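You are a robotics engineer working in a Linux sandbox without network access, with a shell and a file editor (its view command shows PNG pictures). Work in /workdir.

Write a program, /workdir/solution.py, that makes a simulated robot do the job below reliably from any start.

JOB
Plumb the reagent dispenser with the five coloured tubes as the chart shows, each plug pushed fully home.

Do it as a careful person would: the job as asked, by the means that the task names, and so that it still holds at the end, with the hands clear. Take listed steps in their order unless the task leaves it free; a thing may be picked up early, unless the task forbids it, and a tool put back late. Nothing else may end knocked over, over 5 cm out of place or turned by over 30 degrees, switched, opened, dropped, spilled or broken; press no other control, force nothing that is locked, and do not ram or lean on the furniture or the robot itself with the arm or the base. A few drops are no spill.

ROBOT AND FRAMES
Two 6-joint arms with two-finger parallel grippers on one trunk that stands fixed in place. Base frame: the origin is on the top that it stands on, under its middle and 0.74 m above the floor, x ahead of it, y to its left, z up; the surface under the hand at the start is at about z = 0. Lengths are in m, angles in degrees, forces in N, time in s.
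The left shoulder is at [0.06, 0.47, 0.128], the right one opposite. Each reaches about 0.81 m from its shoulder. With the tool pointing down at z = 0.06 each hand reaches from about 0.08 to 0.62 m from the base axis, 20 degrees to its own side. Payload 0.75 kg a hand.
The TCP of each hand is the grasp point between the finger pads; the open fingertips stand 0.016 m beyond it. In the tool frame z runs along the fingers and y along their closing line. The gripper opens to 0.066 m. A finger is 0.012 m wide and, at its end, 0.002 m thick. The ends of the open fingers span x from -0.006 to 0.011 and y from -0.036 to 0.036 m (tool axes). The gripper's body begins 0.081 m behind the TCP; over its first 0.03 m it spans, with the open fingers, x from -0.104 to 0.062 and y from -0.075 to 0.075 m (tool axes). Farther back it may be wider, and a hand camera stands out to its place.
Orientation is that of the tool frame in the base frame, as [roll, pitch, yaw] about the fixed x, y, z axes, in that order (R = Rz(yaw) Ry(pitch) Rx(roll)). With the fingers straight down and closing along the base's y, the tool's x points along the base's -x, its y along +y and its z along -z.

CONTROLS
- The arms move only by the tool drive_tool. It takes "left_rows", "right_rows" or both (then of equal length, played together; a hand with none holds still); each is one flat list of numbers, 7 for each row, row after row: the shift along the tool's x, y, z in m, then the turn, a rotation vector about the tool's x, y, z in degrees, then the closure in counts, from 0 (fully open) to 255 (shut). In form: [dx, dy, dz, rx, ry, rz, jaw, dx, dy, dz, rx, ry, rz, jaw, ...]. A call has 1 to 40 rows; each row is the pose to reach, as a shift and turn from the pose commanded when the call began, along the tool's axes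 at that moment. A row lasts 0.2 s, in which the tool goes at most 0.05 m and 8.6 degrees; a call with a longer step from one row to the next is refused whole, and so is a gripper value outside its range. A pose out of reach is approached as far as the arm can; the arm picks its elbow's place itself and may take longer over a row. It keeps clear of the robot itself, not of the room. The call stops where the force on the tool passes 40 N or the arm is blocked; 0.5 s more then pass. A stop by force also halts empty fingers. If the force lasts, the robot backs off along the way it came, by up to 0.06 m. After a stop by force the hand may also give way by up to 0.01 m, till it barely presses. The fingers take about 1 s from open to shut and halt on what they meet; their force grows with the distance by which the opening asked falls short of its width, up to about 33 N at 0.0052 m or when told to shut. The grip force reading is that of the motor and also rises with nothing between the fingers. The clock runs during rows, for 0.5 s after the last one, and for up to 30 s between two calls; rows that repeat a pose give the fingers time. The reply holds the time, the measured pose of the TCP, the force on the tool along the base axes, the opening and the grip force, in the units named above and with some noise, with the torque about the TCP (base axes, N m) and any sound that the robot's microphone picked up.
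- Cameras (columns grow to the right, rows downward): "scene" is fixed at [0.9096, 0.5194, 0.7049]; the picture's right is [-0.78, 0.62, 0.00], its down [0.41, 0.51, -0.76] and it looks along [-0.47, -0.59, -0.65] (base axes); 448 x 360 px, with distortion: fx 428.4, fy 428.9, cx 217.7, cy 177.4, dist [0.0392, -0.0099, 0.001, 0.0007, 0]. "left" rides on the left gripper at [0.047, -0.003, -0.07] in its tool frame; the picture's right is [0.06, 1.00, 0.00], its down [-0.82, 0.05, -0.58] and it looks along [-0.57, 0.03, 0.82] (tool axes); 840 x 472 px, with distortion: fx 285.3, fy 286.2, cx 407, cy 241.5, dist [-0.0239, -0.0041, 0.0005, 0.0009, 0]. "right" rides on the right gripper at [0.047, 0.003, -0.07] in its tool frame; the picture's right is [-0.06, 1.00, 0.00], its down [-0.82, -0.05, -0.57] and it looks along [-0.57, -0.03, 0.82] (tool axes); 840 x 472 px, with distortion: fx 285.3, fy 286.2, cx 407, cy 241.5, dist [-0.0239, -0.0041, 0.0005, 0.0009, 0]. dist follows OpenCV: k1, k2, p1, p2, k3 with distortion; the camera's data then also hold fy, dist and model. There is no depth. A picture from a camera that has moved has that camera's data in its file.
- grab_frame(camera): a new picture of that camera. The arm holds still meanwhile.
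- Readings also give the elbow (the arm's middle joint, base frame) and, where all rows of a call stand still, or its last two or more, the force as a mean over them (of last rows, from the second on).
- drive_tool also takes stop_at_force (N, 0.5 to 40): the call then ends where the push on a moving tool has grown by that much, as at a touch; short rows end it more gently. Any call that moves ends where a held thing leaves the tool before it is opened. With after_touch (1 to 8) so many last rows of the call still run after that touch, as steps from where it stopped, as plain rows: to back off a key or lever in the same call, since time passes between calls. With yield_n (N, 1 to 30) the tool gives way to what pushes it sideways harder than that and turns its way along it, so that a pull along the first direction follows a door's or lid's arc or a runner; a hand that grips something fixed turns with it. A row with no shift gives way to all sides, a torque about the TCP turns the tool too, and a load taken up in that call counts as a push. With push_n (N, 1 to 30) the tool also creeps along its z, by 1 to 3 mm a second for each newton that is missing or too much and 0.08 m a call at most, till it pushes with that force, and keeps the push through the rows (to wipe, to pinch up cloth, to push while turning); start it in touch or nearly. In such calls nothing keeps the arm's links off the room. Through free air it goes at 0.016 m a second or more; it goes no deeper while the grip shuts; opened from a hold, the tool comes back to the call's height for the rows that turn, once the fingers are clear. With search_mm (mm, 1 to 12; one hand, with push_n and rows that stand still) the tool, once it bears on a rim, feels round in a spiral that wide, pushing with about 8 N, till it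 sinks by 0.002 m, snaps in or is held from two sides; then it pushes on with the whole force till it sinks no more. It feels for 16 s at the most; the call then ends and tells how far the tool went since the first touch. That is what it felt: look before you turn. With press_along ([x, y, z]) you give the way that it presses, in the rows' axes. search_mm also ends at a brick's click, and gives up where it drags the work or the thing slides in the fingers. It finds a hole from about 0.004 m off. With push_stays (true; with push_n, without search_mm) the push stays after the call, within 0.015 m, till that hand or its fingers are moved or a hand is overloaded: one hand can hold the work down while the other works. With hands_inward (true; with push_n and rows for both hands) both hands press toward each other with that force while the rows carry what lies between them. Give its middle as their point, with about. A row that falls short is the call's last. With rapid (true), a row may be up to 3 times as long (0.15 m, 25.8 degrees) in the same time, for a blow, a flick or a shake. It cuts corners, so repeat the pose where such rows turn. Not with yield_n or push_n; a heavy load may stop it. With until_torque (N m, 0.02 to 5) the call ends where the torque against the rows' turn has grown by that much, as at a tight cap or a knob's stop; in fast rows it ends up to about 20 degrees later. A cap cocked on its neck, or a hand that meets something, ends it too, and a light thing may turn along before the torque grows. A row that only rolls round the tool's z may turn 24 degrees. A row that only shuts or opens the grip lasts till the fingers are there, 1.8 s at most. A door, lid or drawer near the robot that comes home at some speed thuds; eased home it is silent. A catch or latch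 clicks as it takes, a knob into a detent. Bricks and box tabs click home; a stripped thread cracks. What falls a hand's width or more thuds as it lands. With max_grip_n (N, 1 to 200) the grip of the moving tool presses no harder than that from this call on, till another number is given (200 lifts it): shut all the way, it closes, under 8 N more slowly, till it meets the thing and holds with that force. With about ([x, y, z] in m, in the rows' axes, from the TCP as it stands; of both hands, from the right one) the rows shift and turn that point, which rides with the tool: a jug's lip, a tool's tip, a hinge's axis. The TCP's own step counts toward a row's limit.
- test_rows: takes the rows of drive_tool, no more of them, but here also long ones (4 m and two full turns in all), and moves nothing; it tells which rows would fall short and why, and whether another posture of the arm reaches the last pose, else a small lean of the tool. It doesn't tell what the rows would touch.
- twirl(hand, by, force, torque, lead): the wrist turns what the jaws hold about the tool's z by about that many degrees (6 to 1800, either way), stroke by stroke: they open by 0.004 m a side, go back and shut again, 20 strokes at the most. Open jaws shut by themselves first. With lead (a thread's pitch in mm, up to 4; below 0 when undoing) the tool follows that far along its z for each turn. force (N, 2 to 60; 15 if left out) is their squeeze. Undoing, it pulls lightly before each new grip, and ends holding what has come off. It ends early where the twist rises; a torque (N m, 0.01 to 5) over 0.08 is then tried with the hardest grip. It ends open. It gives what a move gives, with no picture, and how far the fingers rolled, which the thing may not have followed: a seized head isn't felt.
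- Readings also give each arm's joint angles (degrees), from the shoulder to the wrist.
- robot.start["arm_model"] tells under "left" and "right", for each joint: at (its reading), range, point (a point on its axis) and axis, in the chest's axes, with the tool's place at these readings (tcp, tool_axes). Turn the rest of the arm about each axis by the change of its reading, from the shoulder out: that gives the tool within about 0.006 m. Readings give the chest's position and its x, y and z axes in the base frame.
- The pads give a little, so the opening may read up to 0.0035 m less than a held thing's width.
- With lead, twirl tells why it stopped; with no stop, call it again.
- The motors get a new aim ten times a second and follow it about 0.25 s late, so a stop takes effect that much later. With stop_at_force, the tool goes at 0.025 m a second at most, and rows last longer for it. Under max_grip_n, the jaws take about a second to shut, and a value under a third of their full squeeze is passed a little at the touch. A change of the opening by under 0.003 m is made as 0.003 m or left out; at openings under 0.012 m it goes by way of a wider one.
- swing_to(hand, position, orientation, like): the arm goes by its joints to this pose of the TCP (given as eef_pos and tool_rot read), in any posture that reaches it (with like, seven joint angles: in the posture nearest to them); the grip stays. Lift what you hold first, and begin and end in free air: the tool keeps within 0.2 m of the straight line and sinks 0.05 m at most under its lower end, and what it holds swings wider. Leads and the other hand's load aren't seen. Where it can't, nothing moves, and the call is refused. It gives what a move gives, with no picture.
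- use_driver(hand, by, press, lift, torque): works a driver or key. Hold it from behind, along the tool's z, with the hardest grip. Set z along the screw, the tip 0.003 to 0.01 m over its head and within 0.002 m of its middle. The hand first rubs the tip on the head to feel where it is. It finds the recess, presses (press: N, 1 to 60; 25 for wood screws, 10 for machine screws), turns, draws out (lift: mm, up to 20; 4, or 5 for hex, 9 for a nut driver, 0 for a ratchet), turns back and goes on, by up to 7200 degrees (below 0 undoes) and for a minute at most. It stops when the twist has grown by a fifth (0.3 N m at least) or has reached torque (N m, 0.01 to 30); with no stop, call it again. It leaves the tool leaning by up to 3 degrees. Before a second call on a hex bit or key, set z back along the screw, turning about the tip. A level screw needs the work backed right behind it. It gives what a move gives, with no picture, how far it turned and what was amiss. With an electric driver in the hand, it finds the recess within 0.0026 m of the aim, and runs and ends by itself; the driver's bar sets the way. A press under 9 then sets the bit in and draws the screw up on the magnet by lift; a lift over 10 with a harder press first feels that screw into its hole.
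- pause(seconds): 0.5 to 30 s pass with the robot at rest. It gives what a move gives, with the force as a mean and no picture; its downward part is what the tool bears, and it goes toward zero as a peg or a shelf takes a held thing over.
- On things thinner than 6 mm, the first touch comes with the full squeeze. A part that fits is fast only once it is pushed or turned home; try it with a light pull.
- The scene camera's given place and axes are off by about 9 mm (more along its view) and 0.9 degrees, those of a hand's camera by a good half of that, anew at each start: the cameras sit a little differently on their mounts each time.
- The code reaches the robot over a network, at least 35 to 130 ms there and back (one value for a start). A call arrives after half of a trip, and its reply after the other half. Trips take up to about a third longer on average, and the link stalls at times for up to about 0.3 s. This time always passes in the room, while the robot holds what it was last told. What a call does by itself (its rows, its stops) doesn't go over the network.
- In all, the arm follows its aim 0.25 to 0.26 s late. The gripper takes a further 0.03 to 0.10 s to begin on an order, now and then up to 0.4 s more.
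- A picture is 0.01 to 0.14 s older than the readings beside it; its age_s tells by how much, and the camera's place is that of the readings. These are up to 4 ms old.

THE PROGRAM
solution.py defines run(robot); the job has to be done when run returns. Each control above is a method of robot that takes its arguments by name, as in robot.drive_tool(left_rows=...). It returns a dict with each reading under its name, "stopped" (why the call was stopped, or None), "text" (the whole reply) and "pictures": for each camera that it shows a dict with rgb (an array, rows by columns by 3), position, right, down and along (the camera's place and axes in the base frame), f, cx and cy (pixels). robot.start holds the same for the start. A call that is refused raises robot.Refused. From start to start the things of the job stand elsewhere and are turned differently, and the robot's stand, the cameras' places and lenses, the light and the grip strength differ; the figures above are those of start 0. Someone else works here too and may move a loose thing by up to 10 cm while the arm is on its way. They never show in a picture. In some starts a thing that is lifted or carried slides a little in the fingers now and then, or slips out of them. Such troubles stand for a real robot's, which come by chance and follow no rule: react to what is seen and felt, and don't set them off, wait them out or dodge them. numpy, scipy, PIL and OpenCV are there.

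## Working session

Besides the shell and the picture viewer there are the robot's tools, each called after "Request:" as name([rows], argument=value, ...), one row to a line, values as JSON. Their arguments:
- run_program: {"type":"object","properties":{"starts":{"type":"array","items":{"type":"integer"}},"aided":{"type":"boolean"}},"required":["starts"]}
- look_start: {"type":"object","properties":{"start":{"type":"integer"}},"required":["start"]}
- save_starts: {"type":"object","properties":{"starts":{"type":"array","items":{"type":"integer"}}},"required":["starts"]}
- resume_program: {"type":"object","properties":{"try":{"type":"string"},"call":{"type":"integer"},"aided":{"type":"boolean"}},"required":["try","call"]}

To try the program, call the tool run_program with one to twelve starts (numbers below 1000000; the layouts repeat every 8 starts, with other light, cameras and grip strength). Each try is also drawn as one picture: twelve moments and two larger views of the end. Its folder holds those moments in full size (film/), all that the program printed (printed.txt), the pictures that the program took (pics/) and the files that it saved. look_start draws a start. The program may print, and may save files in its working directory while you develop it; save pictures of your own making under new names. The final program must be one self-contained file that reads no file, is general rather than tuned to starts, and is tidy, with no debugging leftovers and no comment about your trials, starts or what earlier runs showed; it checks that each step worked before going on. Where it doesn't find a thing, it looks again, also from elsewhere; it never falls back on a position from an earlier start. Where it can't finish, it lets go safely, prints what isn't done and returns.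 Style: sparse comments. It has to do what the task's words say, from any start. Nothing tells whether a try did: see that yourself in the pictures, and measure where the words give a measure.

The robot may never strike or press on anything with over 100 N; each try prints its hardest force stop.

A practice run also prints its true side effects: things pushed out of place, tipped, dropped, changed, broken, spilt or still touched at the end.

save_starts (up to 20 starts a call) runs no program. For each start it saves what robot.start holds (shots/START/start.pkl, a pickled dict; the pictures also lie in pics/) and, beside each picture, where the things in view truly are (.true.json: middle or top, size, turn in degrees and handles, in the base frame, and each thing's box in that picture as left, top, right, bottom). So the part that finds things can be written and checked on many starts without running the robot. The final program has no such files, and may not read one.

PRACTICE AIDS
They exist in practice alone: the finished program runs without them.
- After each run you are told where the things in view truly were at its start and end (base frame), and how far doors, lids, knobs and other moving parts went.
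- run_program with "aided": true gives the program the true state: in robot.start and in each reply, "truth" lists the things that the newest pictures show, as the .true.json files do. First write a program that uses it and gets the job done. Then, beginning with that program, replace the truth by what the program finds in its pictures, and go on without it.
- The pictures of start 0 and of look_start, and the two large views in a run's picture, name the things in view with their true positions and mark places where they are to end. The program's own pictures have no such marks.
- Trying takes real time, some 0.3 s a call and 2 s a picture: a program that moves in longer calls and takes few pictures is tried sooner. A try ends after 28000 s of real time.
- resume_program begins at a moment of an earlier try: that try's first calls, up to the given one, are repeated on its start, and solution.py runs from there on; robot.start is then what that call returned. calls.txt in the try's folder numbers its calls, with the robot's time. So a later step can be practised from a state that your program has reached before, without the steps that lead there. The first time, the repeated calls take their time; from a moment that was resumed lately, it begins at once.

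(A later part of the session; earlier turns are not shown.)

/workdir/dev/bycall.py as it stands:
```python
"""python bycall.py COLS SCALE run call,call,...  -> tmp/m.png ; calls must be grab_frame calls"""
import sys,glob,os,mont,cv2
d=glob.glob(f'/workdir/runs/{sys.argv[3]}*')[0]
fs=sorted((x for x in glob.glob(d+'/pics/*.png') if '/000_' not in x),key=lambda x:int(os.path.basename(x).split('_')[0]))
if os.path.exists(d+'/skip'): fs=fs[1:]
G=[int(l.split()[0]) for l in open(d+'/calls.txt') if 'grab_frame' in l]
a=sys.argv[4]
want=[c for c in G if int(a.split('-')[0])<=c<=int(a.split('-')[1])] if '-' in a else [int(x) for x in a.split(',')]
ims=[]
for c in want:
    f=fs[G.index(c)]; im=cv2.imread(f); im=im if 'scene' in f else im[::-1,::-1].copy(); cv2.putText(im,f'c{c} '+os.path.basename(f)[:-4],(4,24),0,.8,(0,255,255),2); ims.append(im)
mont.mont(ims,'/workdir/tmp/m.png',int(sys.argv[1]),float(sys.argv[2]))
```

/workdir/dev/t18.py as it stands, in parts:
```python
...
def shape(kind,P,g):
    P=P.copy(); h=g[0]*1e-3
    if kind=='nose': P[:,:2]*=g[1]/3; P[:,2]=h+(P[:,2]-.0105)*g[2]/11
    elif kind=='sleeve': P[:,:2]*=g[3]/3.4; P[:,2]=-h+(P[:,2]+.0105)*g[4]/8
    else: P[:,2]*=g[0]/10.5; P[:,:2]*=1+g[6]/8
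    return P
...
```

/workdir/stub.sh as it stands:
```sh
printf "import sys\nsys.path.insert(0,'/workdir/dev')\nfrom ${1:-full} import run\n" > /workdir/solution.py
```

View /workdir/tmp/m.png

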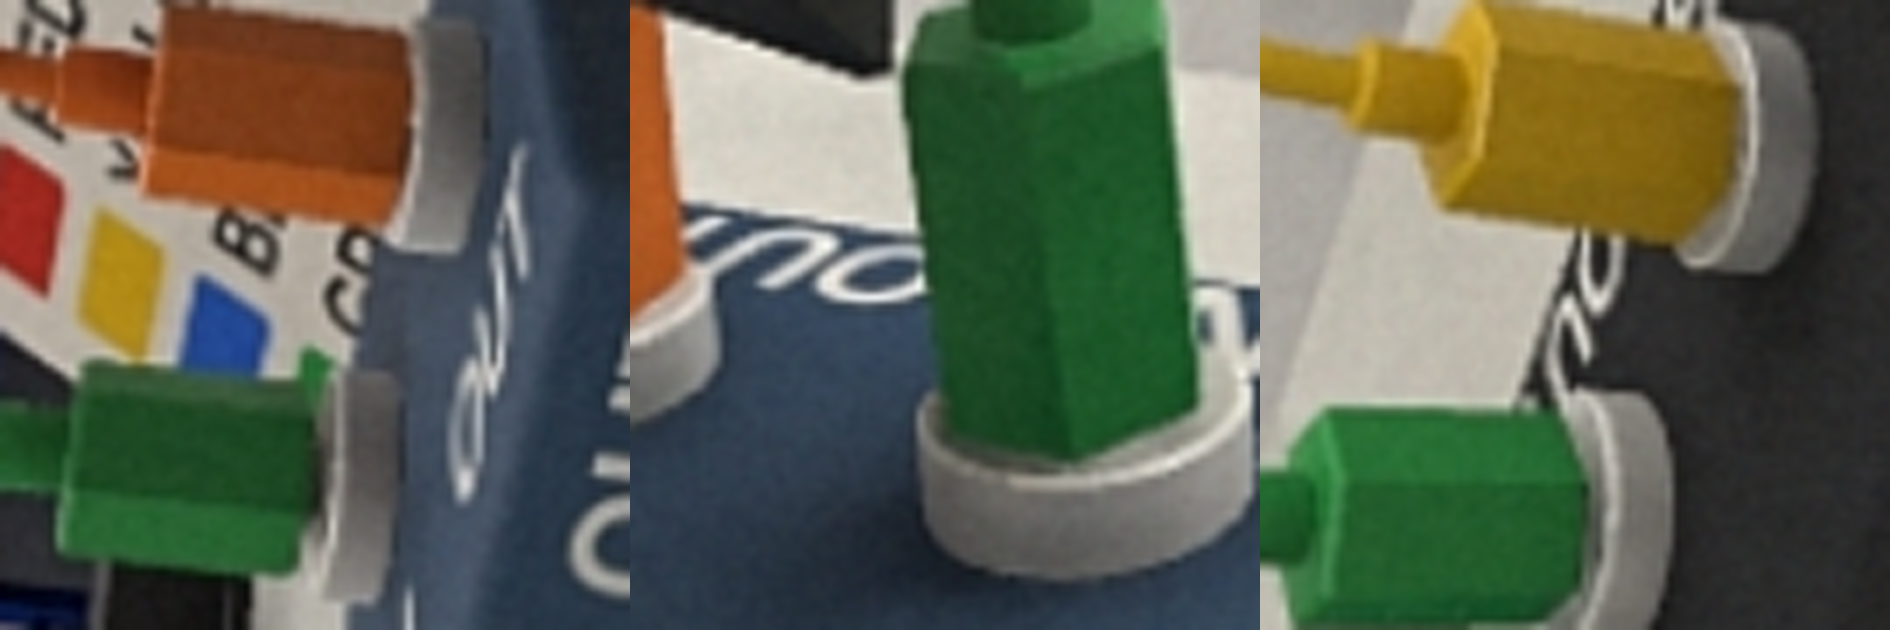

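```bash
cd /workdir/dev; awk '{printf "%s:%s:%s ", $1,$2,substr($4,1,4)}' ../runs/043_start66/calls.txt | tr ' ' '\n' | grep -n swin | tr '\n' ' '; echo; awk '{printf "%s:%s:%s ", $1,$2,substr($4,1,4)}' ../runs/043_start67/calls.txt | tr ' ' '\n' | grep swin | tr '\n' ' '; ls ../runs/043_start66/film ../runs/043_start67/film; cat ../src/p8_plan.py
```

```text
1:1:1.4:swin 3:3:5.0:swin 123:123:216.4:swin 214:214:345.8:swin 218:218:354.1:swin 261:261:416.6:swin 317:317:512.1:swin 405:405:691.6:swin 498:498:884.8:swin 
1:1.4:swin 3:5.0:swin 494:863.7:swin 550:954.2:swin 552:955.9:swin 558:969.8:swin 559:970.6:swin 561:978.8:swin 562:979.6:swin ../runs/043_start66/film:
00_0s.png
01_37s.png
02_86s.png
03_132s.png
04_186s.png
05_273s.png
06_345s.png
07_488s.png
08_680s.png
09_861s.png
10_1010s.png
11_1129s.png

../runs/043_start67/film:
00_0s.png
01_43s.png
02_96s.png
03_150s.png
04_210s.png
05_299s.png
06_374s.png
07_523s.png
08_730s.png
09_906s.png
10_1060s.png
11_1191s.png


# ---------------------------------------------------------------- choosing poses

PAD = np.array([0.0025, 0, 0.0125])
LEAN = 53.0
HOVER = 0.0145
OPEN = 0.029
HEADINGS = np.arange(0, 360, 5.0)


def grasp_pose(lean=LEAN, flip=0.0, yaw=0.0):
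    """The tool in a plug's frame, leaning by so many degrees from the plug's axis toward its x."""
    R = rx(yaw) @ ry(-lean) @ rz(flip)
    return Pose(-0.0015 * UP - R @ PAD, R)


def well_placed(grasp):
    """Whether the pads are on the plug's body, with the camera on the side of its nose."""
    pad = grasp.out(PAD)
    return grasp.R[1, 1] > 0.9 and -0.012 < pad[0] < 0.006 and -0.01 < pad[2] < 0.005


def finger_room(frame, others):
    """How far to the -y and the +y side of a plug the fingers should come down, so as to pass between it and the others."""
    near = [p[1] for other in others if abs((p := frame.into(other.frame.p))[2]) < 0.025 and abs(p[0]) < 0.012]
    return [max(min([OPEN / 2] + [abs(y) / 2 - 0.001 for y in near if y * sign > 0]), 0.0085) for sign in (-1, 1)]


class Planner:
    def __init__(self, room):
        self.room, self.arms = room, room.arms

    def ease(self, arm, tools, gap, solids=None):
        """How much room the arm has with the tool in these poses, in metres; nearness to a joint's limit counts as less."""
        q = arm.chain.solve(tools)
        ease = 0.002 * arm.chain.slack(q).clip(-10, 10)
        able = ease > 0
        if able.any():
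            ease[able] = np.minimum(ease[able], self.room.free(arm, q[able], solids, gap=gap, tips=False))
        return ease

    def seat_ease(self, arm, port, grasp, solids):
        """For each of HEADINGS, the room that the arm has while it pushes a plug into the port."""
        seats = seat_frame(port, HEADINGS) @ grasp
        return np.min([self.ease(arm, tools, 0.02, solids) for tools in (seats.shifted(-0.001 * UP), seats.shifted(0.04 * UP), seats.back(0.035))], 0)

    def brushing(self, arm, tools, gap):
        """What speaks against these poses of the tool, as they are among the fitted tubes."""
        q = arm.chain.solve(tools)
        return np.where(np.isnan(q).any(-1), 1.0, 100 * self.room.brush(arm, np.nan_to_num(q), gap=gap).sum(-1))

    def best_seat(self, arm, port, grasp, partner, near=None):
        """The plug's frame in the port that suits the arm best, and the room it then has; `partner` is the tube's other port."""
        seats = seat_frame(port, HEADINGS)
        ease = self.seat_ease(arm, port, grasp, self.room.solids(set(self.room.plugged) - {port} | {partner}))
        q = arm.chain.solve(seats @ grasp)
        cost = 6 * np.exp(-ease / 0.005) + np.exp(-arm.chain.slack(q) / 15) + 0.5 * level(HEADINGS) @ unit(mouth(partner) - mouth(port))
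        tools = seats @ grasp
        cost += sum(self.brushing(arm, way, 0.02) for way in (tools, tools.shifted(0.04 * UP), tools.back(0.05), tools.back(0.1))) / 3
        eyes = (tools @ arm.mount).p + HOVER * UP
        cost += 3 * hidden_by([stem(other)[0] for other in self.room.plugged if other != port], mouth(port), eyes)
        best = np.argmin(cost + np.nan_to_num(norm(q - (q if near is None else near))) / 200)
        return seats[best], ease[best]

    def seat_room(self, arm, grasp, port, partner):
        """The room that the arm has when it pushes a plug that is held like this into the port; below zero if it can't."""
        sound = 35 < angle(grasp.R[:, 2], UP) < 79 and well_placed(grasp)
        return self.best_seat(arm, port, grasp, partner)[1] if sound else -1.0

    def schedule(self, wanted, plugs, stacked):
        """Orders the tubes and shares out their ports so that the hands have most room: (colour, {arm: port}).

        Other things being equal, upper tubes go before lower ones and outer ones before inner ones.
        """
        bare = {(arm, port): self.seat_ease(arm, port, grasp_pose(), self.room.solids(())) for arm in self.arms for port in PORTS}
        beside = {(arm, port, other): self.seat_ease(arm, port, grasp_pose(), stem(other))
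                  for arm, port in bare for other in PORTS if 0 < abs(PORTS[other][0] - PORTS[port][0]) < 0.12}

        def cost(arm, port, taken, done):
            ease = np.min([bare[arm, port]] + [beside.get((arm, port, other), bare[arm, port]) for other in taken], 0).max()
            arches = sum(np.prod([PORTS[end][0] - PORTS[port][0] for end in wanted[colour]]) < 0 for colour in done)
            return 6 * np.exp(-ease / 0.003) + arches

        plans = {frozenset(): (0.0, [])}
        for count in range(len(COLOURS)):
            for done, (sum_so_far, steps) in [item for item in plans.items() if len(item[0]) == count]:
                taken = [port for colour in done for port in wanted[colour]]
                for colour, (a, b), flip in itertools.product(COLOURS, (self.arms, self.arms[::-1]), (1, -1)):
                    first, second = wanted[colour][::flip]
                    crossed = (a.side == "left") == (PORTS[first][0] < PORTS[second][0])
                    total = sum_so_far + cost(a, first, taken, done) + cost(b, second, taken + [first], done)
                    total += 0.5 * crossed + 2 * first.startswith("bottle") + 0.8 * sum(lower == colour and upper not in done for upper, lower in stacked)
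                    total += 0.05 * count * max([0] + [abs(plug.frame.p[1]) for plug in plugs[colour]])
                    if colour not in done and total < plans.get(done | {colour}, (np.inf,))[0]:
                        plans[done | {colour}] = (total, steps + [(colour, {a: first, b: second})])
        return plans[frozenset(COLOURS)][1]

    def grasps(self, arm, plug, others=(), cord=None, near=None):
        """The arm's ways to take the plug, the best first: cost, the plug's frame, and the tool in it."""
        if plug.lying:
            g = grid(lean=(LEAN, 47, 60, 70, 80, 90, 105, 120), flip=(0, 180), yaw=(0, -12, 12, -24, 24), roll=(0,))
        else:
            g = grid(lean=(LEAN, 47, 59, 65, 75, 90, 115), flip=(0, 180), yaw=(0,), roll=np.arange(0, 360, 10))
        frames = plug_frame(plug.frame.p, plug.axis) @ Pose(np.zeros((len(g["roll"]), 3)), rz(g["roll"]))
        # A hanging plug is taken deeper into the fingers, as it is hard to tell how far off it is.
        grasps = grasp_pose(g["lean"], g["flip"], g["yaw"]).shifted([-0.004 if cord else 0, 0, 0])
        tools = frames @ grasps
        ease = np.minimum(self.ease(arm, tools, 0.03), self.ease(arm, tools.back(0.05), 0.03))
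        able = np.nonzero(ease > 0.001)[0]
        q = arm.chain.solve(tools[able])
        ease[able] = np.minimum(ease[able], self.room.apart(arm, q, gap=0.03))
        cost = np.abs(g["lean"] - LEAN) / 10 + g["flip"] / 60 + np.abs(g["yaw"]) / 12 + 4 * np.exp(-ease / 0.005) + 30 * plug.clutter
        cost[able] += 2 * np.exp(-self.room.free(arm, q, others, gap=0.028).clip(0) / 0.003) + norm(q - (q if near is None else near)) / 100
        cost[able] += (self.brushing(arm, tools[able], 0.03) + self.brushing(arm, tools[able].back(0.05), 0.03)) / 2
        if cord and len(able):
            cost[able] += 6 * np.exp(-self.room.free(arm, q, [cord], gap=0.036).clip(-0.002) / 0.005)
        return [(cost[k], frames[k], grasps[k]) for k in np.argsort(cost) if ease[k] > 0.001]

    def grasps_for(self, arm, plug, port, partner, **scene):
        """Like `grasps`, with more cost for those that leave little or no room at the port."""
        ways, rooms = [], {}
        for cost, frame, grasp in self.grasps(arm, plug, **scene)[:40]:
            kind = round(angle(grasp.R[:, 2], UP) / 3), grasp.R[1, 1] > 0
            if kind not in rooms:
                rooms[kind] = self.seat_room(arm, grasp, port, partner)
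            ways.append((cost + 3 * np.exp(-max(rooms[kind], 0) / 0.004), frame, grasp))
        return sorted(ways, key=lambda way: way[0])

    def catch_costs(self, arm, place, near):
        """The tool's poses for taking a plug that hangs straight down at the place, and what speaks against each."""
        tools = plug_frame(place + 0 * level(HEADINGS), 0 * level(HEADINGS) - UP, level(HEADINGS)) @ grasp_pose()
        q = np.nan_to_num(arm.chain.solve(tools))
        cost = 6 * np.exp(-self.ease(arm, tools, 0.03).clip(-0.002) / 0.007) + norm(q - near).clip(0, 200) / 100
        cost += self.brushing(arm, tools, 0.03).clip(0, 20)
        return tools, ndimage.uniform_filter1d(cost, 5, mode="wrap")

    def hanging_holds(self, holder, rotations, offsets, middle, near, avoid):
        """Poses for the holder's tool with the places where the free plug then hangs, the best first.

        With the tool in one of the `rotations`, the free plug hangs at that one's offset from it. The other hand
        has to take it, in a posture like `near`; the tube is then to go to `middle`. Places like those in `avoid` come later.
        """
        catcher = self.room.other(holder)
        g = grid(x=(0.11, 0.14, 0.17), y=np.arange(-0.24, 0.25, 0.03), z=(0.07, 0.1, 0.13, 0.17))
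        places = np.c_[g["x"], g["y"], g["z"]]
        catching = np.array([self.catch_costs(catcher, place, near)[1].min() for place in places])
        catching += np.abs(g["y"] - middle[1]) / 0.15 + g["z"] / 0.2 + 0.3 * self.room.random.random(len(places))
        catching += 4 * np.exp(-self.room.thicket.distance(places[:, None] + np.arange(0, 0.2, 0.02)[:, None] * UP).min(1) / 0.025)
        catching += sum(np.exp(-norm(places - place) / 0.04) for place in avoid)
        holds, bending = [], 0.8 * (1 - (rotations @ holder.held.axis)[:, 2])
        for k in np.argsort(catching)[:60]:
            tools = Pose(places[k] - offsets, rotations)
            q = holder.chain.solve(tools)
            cost = 6 * np.exp(-holder.chain.slack(q).clip(-20) / 8) + np.nan_to_num(norm(q - holder.q)) / 200 + bending
            best = np.argsort(cost)[:40]
            best = best[(holder.chain.slack(q[best]) > 0) & (self.room.free(holder, q[best]) > 0.02)]
            holds += [(cost[j] + catching[k], tools[j], places[k]) for j in best[:1]]
        return [hold[1:] for hold in sorted(holds, key=lambda hold: hold[0])]

    def waiting_postures(self, arm, port, partner, busy, tether):
        """Where the arm may wait near its port, while the other one in the `busy` postures plugs in the tube's other end."""
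        seat, _ = self.best_seat(arm, port, arm.grasp, partner, arm.q)
        g = grid(x=np.arange(-0.12, 0.19, 0.03), y=np.arange(-0.15, 0.16, 0.03), z=(0.03, 0.06, 0.1, 0.14, 0.18), yaw=(0, -30, 30))
        shifts = np.c_[g["x"], g["y"], g["z"]]
        tools = Pose(seat.p + shifts, rz(g["yaw"]) @ seat.R) @ arm.grasp
        q = arm.chain.solve(tools)
        able = (self.ease(arm, tools, 0.015) > 0.015) & (norm(arm.tail(q) - seat_frame(partner, 0).out(TAIL)) < tether - 0.03)
        q, cost = q[able], (norm(shifts) / 0.05 + np.abs(g["yaw"]) / 60)[able]
        apart = np.min([self.room.apart(arm, q, theirs) for theirs in busy], 0)
        cost += 4 * np.exp(-apart / 0.01) + 2 * self.brushing(arm, tools[able], 0.015)
        return [q[k] for k in np.argsort(cost) if apart[k] > 0.005]

    def resting_poses(self, arm, takers, origin, stretch, litter):
        """Poses of the tool that lay its plug on the open table, the best first.

        One of the `takers`, if any, is to grip it well there. The tube comes from `origin`, and needs `stretch` of table;
        `litter` tells what lies around places.
        """
        yaws = np.arange(0, 360, 15)
        g = grid(x=(0.08, 0.1, 0.125), y=np.arange(-0.45, 0.43, 0.03), yaw=yaws)
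        places = np.c_[g["x"], g["y"], np.full(len(g["x"]), BODY_FLAT)]
        retakes, costs = plug_frame(places, level(g["yaw"])) @ grasp_pose(), []
        for taker in takers:
            ease = np.minimum(self.ease(taker, retakes, 0.03), self.ease(taker, retakes.back(0.05), 0.03))
            costs.append(12 * np.exp(-ease.clip(0) / 0.004) + self.brushing(taker, retakes, 0.03))
        cost = ndimage.uniform_filter1d(np.min(costs or [0 * g["x"]], 0).reshape(-1, len(yaws)), 3, mode="wrap").ravel()
        drawn = (places - origin) * [1, 1, 0]
        cost += (angle(drawn, level(g["yaw"])) / 45) ** 2 + np.maximum(stretch - norm(drawn), 0) / 0.05
        spots = places[::len(yaws)]
        curtains = np.linspace(origin * [1, 1, 0], spots, 12, axis=1)[:, :, None] + np.arange(0, 0.2, 0.03)[:, None] * UP
        cost += (30 * litter(spots) + 2 * np.exp(-self.room.thicket.distance(curtains).min((1, 2)) / 0.02)).repeat(len(yaws))
        options = []
        for dip, rise in ((0, 0.0025), (15, 0.005), (45, 0.012)):
            tools = plug_frame(places + rise * UP, (rz(g["yaw"]) @ ry(dip))[..., 0]) @ arm.grasp
            ease = np.minimum(self.ease(arm, tools, 0.03), self.ease(arm, tools.shifted(0.03 * UP), 0.03))
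            able = np.nonzero(ease > 0.002)[0]
            q = arm.chain.solve(tools[able])
            own = dip / 25 + 3 * np.exp(-ease[able] / 0.004) + norm(q - arm.q) / 150 + self.brushing(arm, tools[able], 0.03)
            options += [(total, tools[k]) for k, total, apart in zip(able, cost[able] + own, self.room.apart(arm, q)) if apart > 0.01]
        return [tool for _, tool in sorted(options, key=lambda option: option[0])]
```

```bash
cd /workdir/dev; awk '$1>=470 && $1<=680 {printf "%s:%s:%s ", $1,$2,substr($4,1,4)}' ../runs/043_start67/calls.txt; python bycall.py 4 0.55 043_start67 485-600
```

```text
470:807.5:driv 471:807.6:grab 472:811.3:driv 473:812.8:driv 474:816.5:driv 475:816.6:grab 476:817.7:paus 477:817.8:grab 478:819.5:driv 479:819.6:grab 480:832.2:driv 481:834.0:driv 482:836.1:driv 483:840.2:driv 484:840.3:grab 485:841.4:paus 486:841.6:grab 487:846.7:driv 488:846.9:grab 489:852.1:driv 490:852.2:grab 491:857.3:driv 492:859.5:driv 493:862.9:driv 494:863.7:swin 495:863.8:grab 496:865.0:paus 497:865.1:grab 498:868.3:driv 499:868.5:grab 500:872.1:driv 501:874.4:driv 502:877.8:driv 503:877.9:grab 504:879.0:paus 505:879.1:grab 506:881.9:driv 507:882.0:grab 508:884.4:driv 509:888.0:driv 510:888.9:driv 511:889.0:grab 512:890.3:driv 513:890.4:grab 514:891.7:driv 515:891.8:grab 516:893.2:driv 517:899.6:driv 518:902.0:driv 519:905.7:driv 520:906.9:driv 521:907.0:grab 522:908.2:paus 523:908.3:grab 524:909.8:driv 525:909.9:grab 526:914.0:driv 527:916.9:driv 528:920.3:driv 529:920.4:grab 530:921.6:paus 531:921.7:grab 532:924.3:driv 533:924.4:grab 534:928.3:driv 535:930.4:driv 536:934.0:driv 537:934.1:grab 538:935.3:paus 539:935.4:grab 540:938.5:driv 541:938.6:grab 542:942.9:driv 543:949.0:driv 544:949.9:driv 545:950.0:grab 546:951.8:driv 547:951.9:grab 548:953.0:driv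 549:953.1:grab 550:954.2:swin 551:955.0:driv 552:955.9:swin 553:956.8:driv 554:958.0:driv 555:958.1:grab 556:958.4:grab 557:966.9:driv 558:969.8:swin 559:970.6:swin 560:973.7:driv 561:978.8:swin 562:979.6:swin 563:984.7:driv 564:985.7:driv 565:986.5:driv 566:986.6:grab 567:987.7:driv 568:988.5:driv 569:989.7:driv 570:991.0:driv 571:991.1:grab 572:992.7:driv 573:993.9:driv 574:995.1:driv 575:996.4:driv 576:997.6:driv 577:998.9:driv 578:1000.1:driv 579:1001.1:driv 580:1002.3:driv 581:1002.4:grab 582:1004.2:driv 583:1005.5:driv 584:1005.6:grab 585:1007.0:driv 586:1008.0:driv 587:1008.9:driv 588:1010.1:driv 589:1011.3:driv 590:1012.5:driv 591:1016.8:driv 592:1024.7:driv 593:1025.9:driv 594:1029.8:driv 595:1031.0:driv 596:1031.1:grab 597:1032.2:paus 598:1032.3:grab 599:1035.2:driv 600:1035.3:grab 601:1037.1:driv 602:1039.3:driv 603:1040.1:driv 604:1040.2:grab 605:1041.7:driv 606:1041.8:grab 607:1043.0:driv 608:1043.1:grab 609:1044.2:driv 610:1045.0:driv 611:1046.2:driv 612:1046.3:grab 613:1046.6:grab 614:1059.7:driv 615:1060.8:driv 616:1061.6:driv 617:1061.7:grab 618:1062.9:driv 619:1063.7:driv 620:1065.1:driv 621:1066.4:driv 622:1066.5:grab 623:1068.0:driv 624:1069.7:driv 625:1071.3:driv 626:1072.5:driv 627:1073.5:driv 628:1074.8:driv 629:1074.9:grab 630:1076.8:driv 631:1082.3:driv 632:1087.2:driv 633:1088.2:driv 634:1089.0:driv 635:1089.1:grab 636:1090.2:driv 637:1091.0:driv 638:1092.9:driv 639:1094.2:driv 640:1094.3:grab 641:1095.9:driv 642:1097.5:driv 643:1098.7:driv 644:1099.7:driv 645:1100.9:driv 646:1101.1:grab 647:1102.8:driv 648:1109.5:driv 649:1113.3:driv 650:1114.5:driv 651:1114.6:grab 652:1118.5:driv 653:1125.0:driv 654:1126.8:driv 655:1127.0:grab 656:1135.7:driv 657:1135.8:grab 658:1141.0:driv 659:1141.2:grab 660:1143.5:driv 661:1143.6:grab 662:1147.5:driv 663:1149.7:driv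 664:1149.8:grab 665:1152.6:driv 666:1155.8:driv 667:1155.9:grab 668:1158.1:driv 669:1158.2:grab 670:1161.9:driv 671:1162.0:grab 672:1166.4:driv 673:1166.5:grab 674:1172.6:driv 675:1177.6:driv 676:1177.7:grab 677:1182.1:driv 678:1182.2:grab 679:1191.2:driv 
```

View /workdir/tmp/m.png

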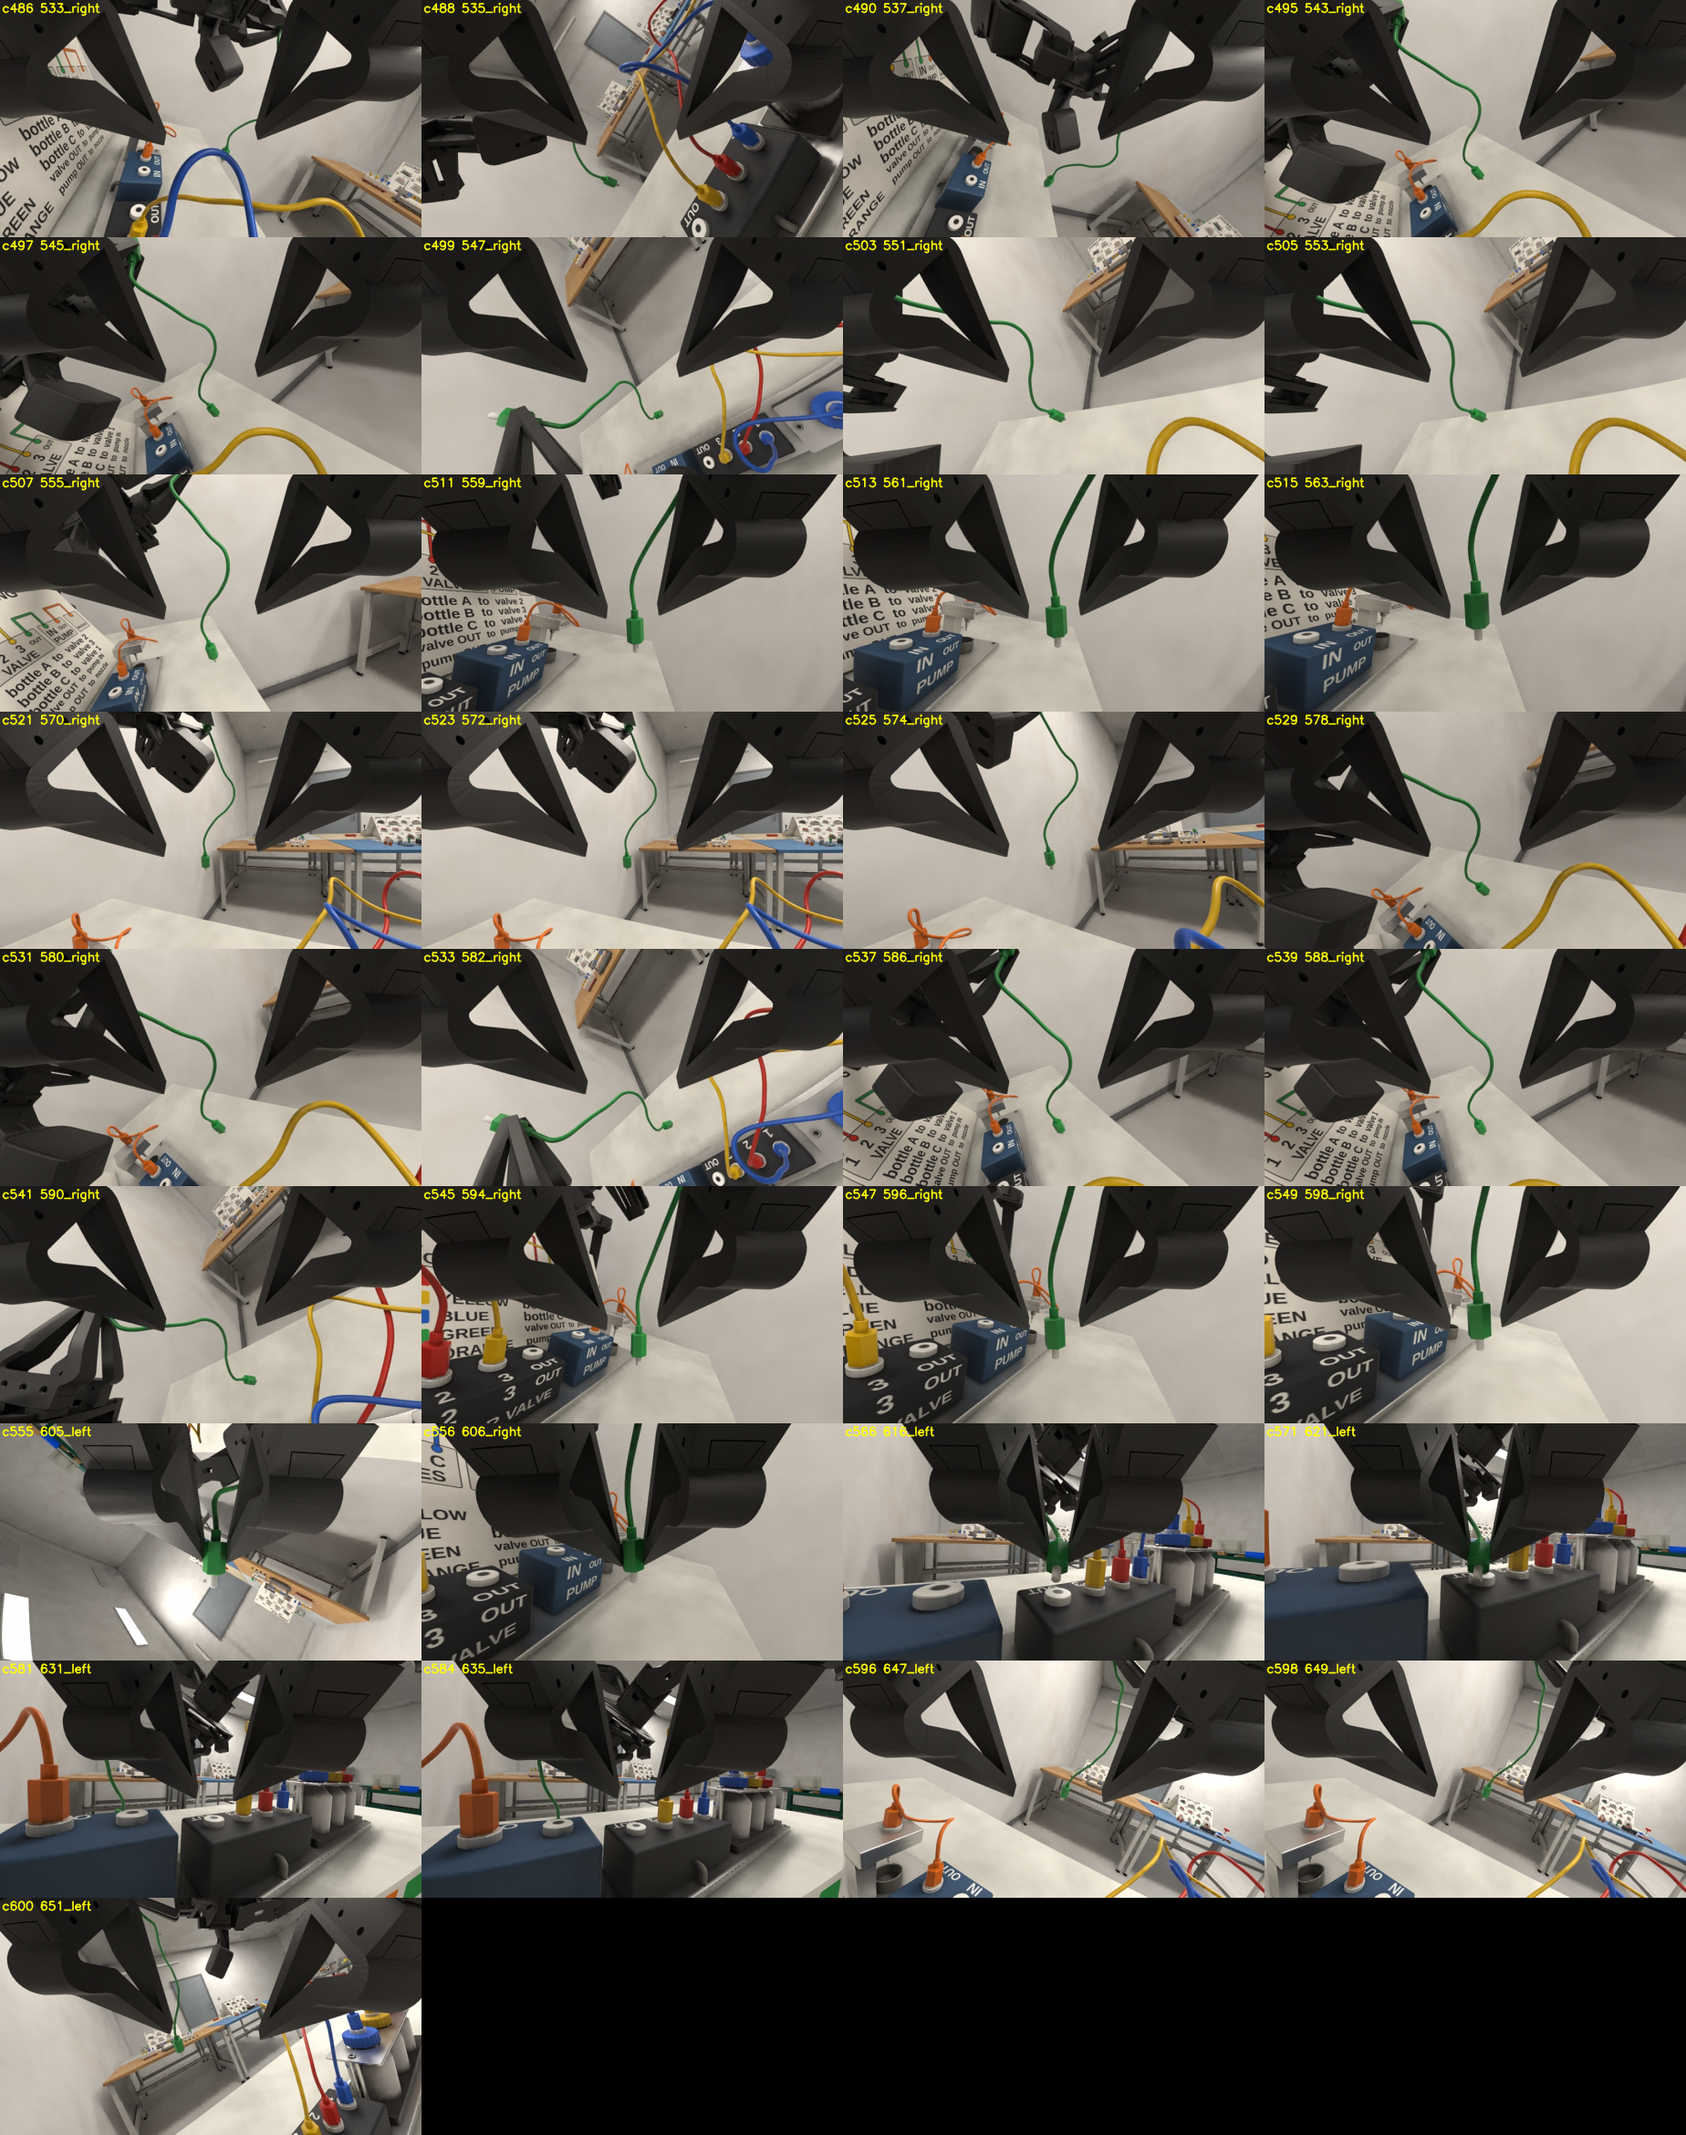

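```bash
cd /workdir; cp solution.py tmp/solution_v8.py; cat > dev/r2.py <<'E'
import numpy as np
def run(robot):
    s=robot.start
    print({k:v for k,v in s.items() if k not in('pictures','arm_model','text','truth')})
    print(s['text'])
    for c in ('scene','left','right'): r=robot.grab_frame(camera=c)
    print(r['text'])
E
sh stub.sh r2
```

```text
(no output)
```

Request:
resume_program(try="043_start67", call=557, aided=true)

```text
start 67: the program ran to its end; ended at 967 s after 3 calls; force stops 1, the hardest at 40 N; side effects: plumb green tube a is still touched; plumb green tube b is still touched; plumb green tube is still touched; picture: runs/044_start67/film.png
truly, at the start (base frame, m): red tube middle [0.484, -0.177, 0.003]; red plug middle [0.508, -0.055, 0.007], turned -81.0 degrees; red plug middle [0.472, -0.053, 0.007], turned -81.0 degrees; yellow tube middle [0.495, 0.207, 0.003]; yellow plug middle [0.494, 0.085, 0.007], turned -153.0 degrees; yellow plug middle [0.461, 0.099, 0.007], turned -173.0 degrees; blue tube middle [0.544, 0.256, 0.003]; blue plug middle [0.559, 0.169, 0.007], turned -88.0 degrees; blue plug middle [0.523, 0.17, 0.007], turned -88.0 degrees; green tube middle [0.566, 0.011, 0.003]; green plug middle [0.582, -0.072, 0.007], turned -90.0 degrees; green plug middle [0.546, -0.07, 0.007], turned -81.0 degrees; orange tube middle [0.564, -0.338, 0.003]; orange plug middle [0.567, -0.25, 0.007], turned -74.0 degrees; orange plug middle [0.531, -0.256, 0.007], turned -77.0 degrees; rinse bottle middle [0.375, -0.157, 0.064], turned 90.0 degrees
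truly, at the end (base frame, m): red tube middle [0.419, -0.157, 0.17]; red plug middle [0.375, -0.293, 0.129], turned -90.0 degrees; red plug middle [0.375, -0.037, 0.07], turned -116.0 degrees; yellow tube middle [0.422, -0.109, 0.167]; yellow plug middle [0.375, -0.001, 0.07], turned -110.0 degrees; yellow plug middle [0.375, -0.224, 0.129], turned -68.0 degrees; blue tube middle [0.382, -0.093, 0.17]; blue plug middle [0.375, -0.073, 0.07], turned -80.0 degrees; blue plug middle [0.375, -0.156, 0.129], turned -42.0 degrees; green tube middle [0.459, 0.081, 0.248]; green plug middle [0.4, 0.121, 0.249], turned 54.0 degrees; green plug middle [0.444, 0.064, 0.132], turned 104.0 degrees; orange tube middle [0.396, 0.195, 0.121]; orange plug middle [0.375, 0.221, 0.116], turned -121.0 degrees; orange plug middle [0.375, 0.142, 0.082], turned -96.0 degrees; rinse bottle middle [0.375, -0.157, 0.064], turned 90.0 degrees
{'stopped': 'stopped in row 23 (right hand): the force on the tool passed its limit at 40 N (the readings are from after the stop); the commanded pose is now the measured one', 'time': 966.9, 'left_eef_pos': [0.3932, 0.1139, 0.2614], 'left_tool_rot': [129.9, 39.6, 102.1], 'left_wrist_force': [-1.5, 3.8, -0.2], 'left_moment': [-0.14, 0.04, 0.05], 'left_width': 0.0129, 'left_finger_force': 32.0, 'left_joint angles': [61.7, -0.3, 0.0, 103.4, -61.0, 45.3, 35.7], 'left_elbow': [0.088, 0.419, 0.428], 'right_eef_pos': [0.4423, 0.0623, 0.1434], 'right_tool_rot': [-179.0, 29.8, -118.5], 'right_wrist_force': [-1.8, -1.0, -1.3], 'right_moment': [0.06, -0.13, -0.06], 'right_width': 0.0138, 'right_finger_force': 32.2, 'right_joint angles': [53.4, 46.2, 0.0, 39.2, 3.3, 65.0, -8.4], 'right_elbow': [0.214, -0.2628, 0.293], "left joints allow a turn about the tool's z of":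 [210.0, -140.0], "right joints allow a turn about the tool's z of": [180.0, -160.0], 'chest position': [0.0, 0.0, 0.128], 'chest axes': [[1.0, 0.0, 0.0], [0.0, 1.0, 0.0], [0.0, 0.0, 1.0]], 'stops so far': '1, the hardest at 40 N', 'stopped in row 23 (right hand)': 'the force on the tool passed its limit at 40 N (the readings are from after the stop); the commanded pose is now the measured one'}
time: 966.9
left_eef_pos: [0.3932, 0.1139, 0.2614]
left_tool_rot: [129.9, 39.6, 102.1]
left_wrist_force: [-1.5, 3.8, -0.2]
left_moment: [-0.14, 0.04, 0.05]
left_width: 0.0129
left_finger_force: 32.0
left_joint angles: [61.7, -0.3, 0.0, 103.4, -61.0, 45.3, 35.7]
left_elbow: [0.088, 0.419, 0.428]
right_eef_pos: [0.4423, 0.0623, 0.1434]
right_tool_rot: [-179.0, 29.8, -118.5]
right_wrist_force: [-1.8, -1.0, -1.3]
right_moment: [0.06, -0.13, -0.06]
right_width: 0.0138
right_finger_force: 32.2
right_joint angles: [53.4, 46.2, 0.0, 39.2, 3.3, 65.0, -8.4]
right_elbow: [0.214, -0.2628, 0.293]
left joints allow a turn about the tool's z of: [210.0, -140.0]
right joints allow a turn about the tool's z of: [180.0, -160.0]
chest position: [0.0, 0.0, 0.128]
chest axes: [[1.0, 0.0, 0.0], [0.0, 1.0, 0.0], [0.0, 0.0, 1.0]]
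stops so far: 1, the hardest at 40 N
stopped in row 23 (right hand): the force on the tool passed its limit at 40 N (the readings are from after the stop); the commanded pose is now the measured one
taken
```

```bash
cd /workdir; ls runs/044_start67/pics runs/044_start67/film; python - <<'E'
import cv2,glob,numpy as np
fs=sorted(glob.glob('/workdir/runs/044_start67/pics/*.png'))[-3:]
ims=[]
for f in fs:
    im=cv2.imread(f); im=cv2.resize(im,None,fx=2.6,fy=2.6,interpolation=cv2.INTER_CUBIC) if 'scene' in f else im[::-1,::-1]
    ims.append(im)
h=np.vstack(ims[1:]); s=cv2.resize(ims[0],(int(ims[0].shape[1]*h.shape[0]/ims[0].shape[0]),h.shape[0]))
cv2.imwrite('/workdir/tmp/m.png',np.hstack([s,h]))
E
```

```text
runs/044_start67/film:
00_0s.png
01_49s.png
02_81s.png
03_138s.png
04_177s.png
05_254s.png
06_316s.png
07_441s.png
08_551s.png
09_769s.png
10_906s.png
11_967s.png

runs/044_start67/pics:
609_scene.json
609_scene.png
610_left.json
610_left.png
611_right.json
611_right.png
```

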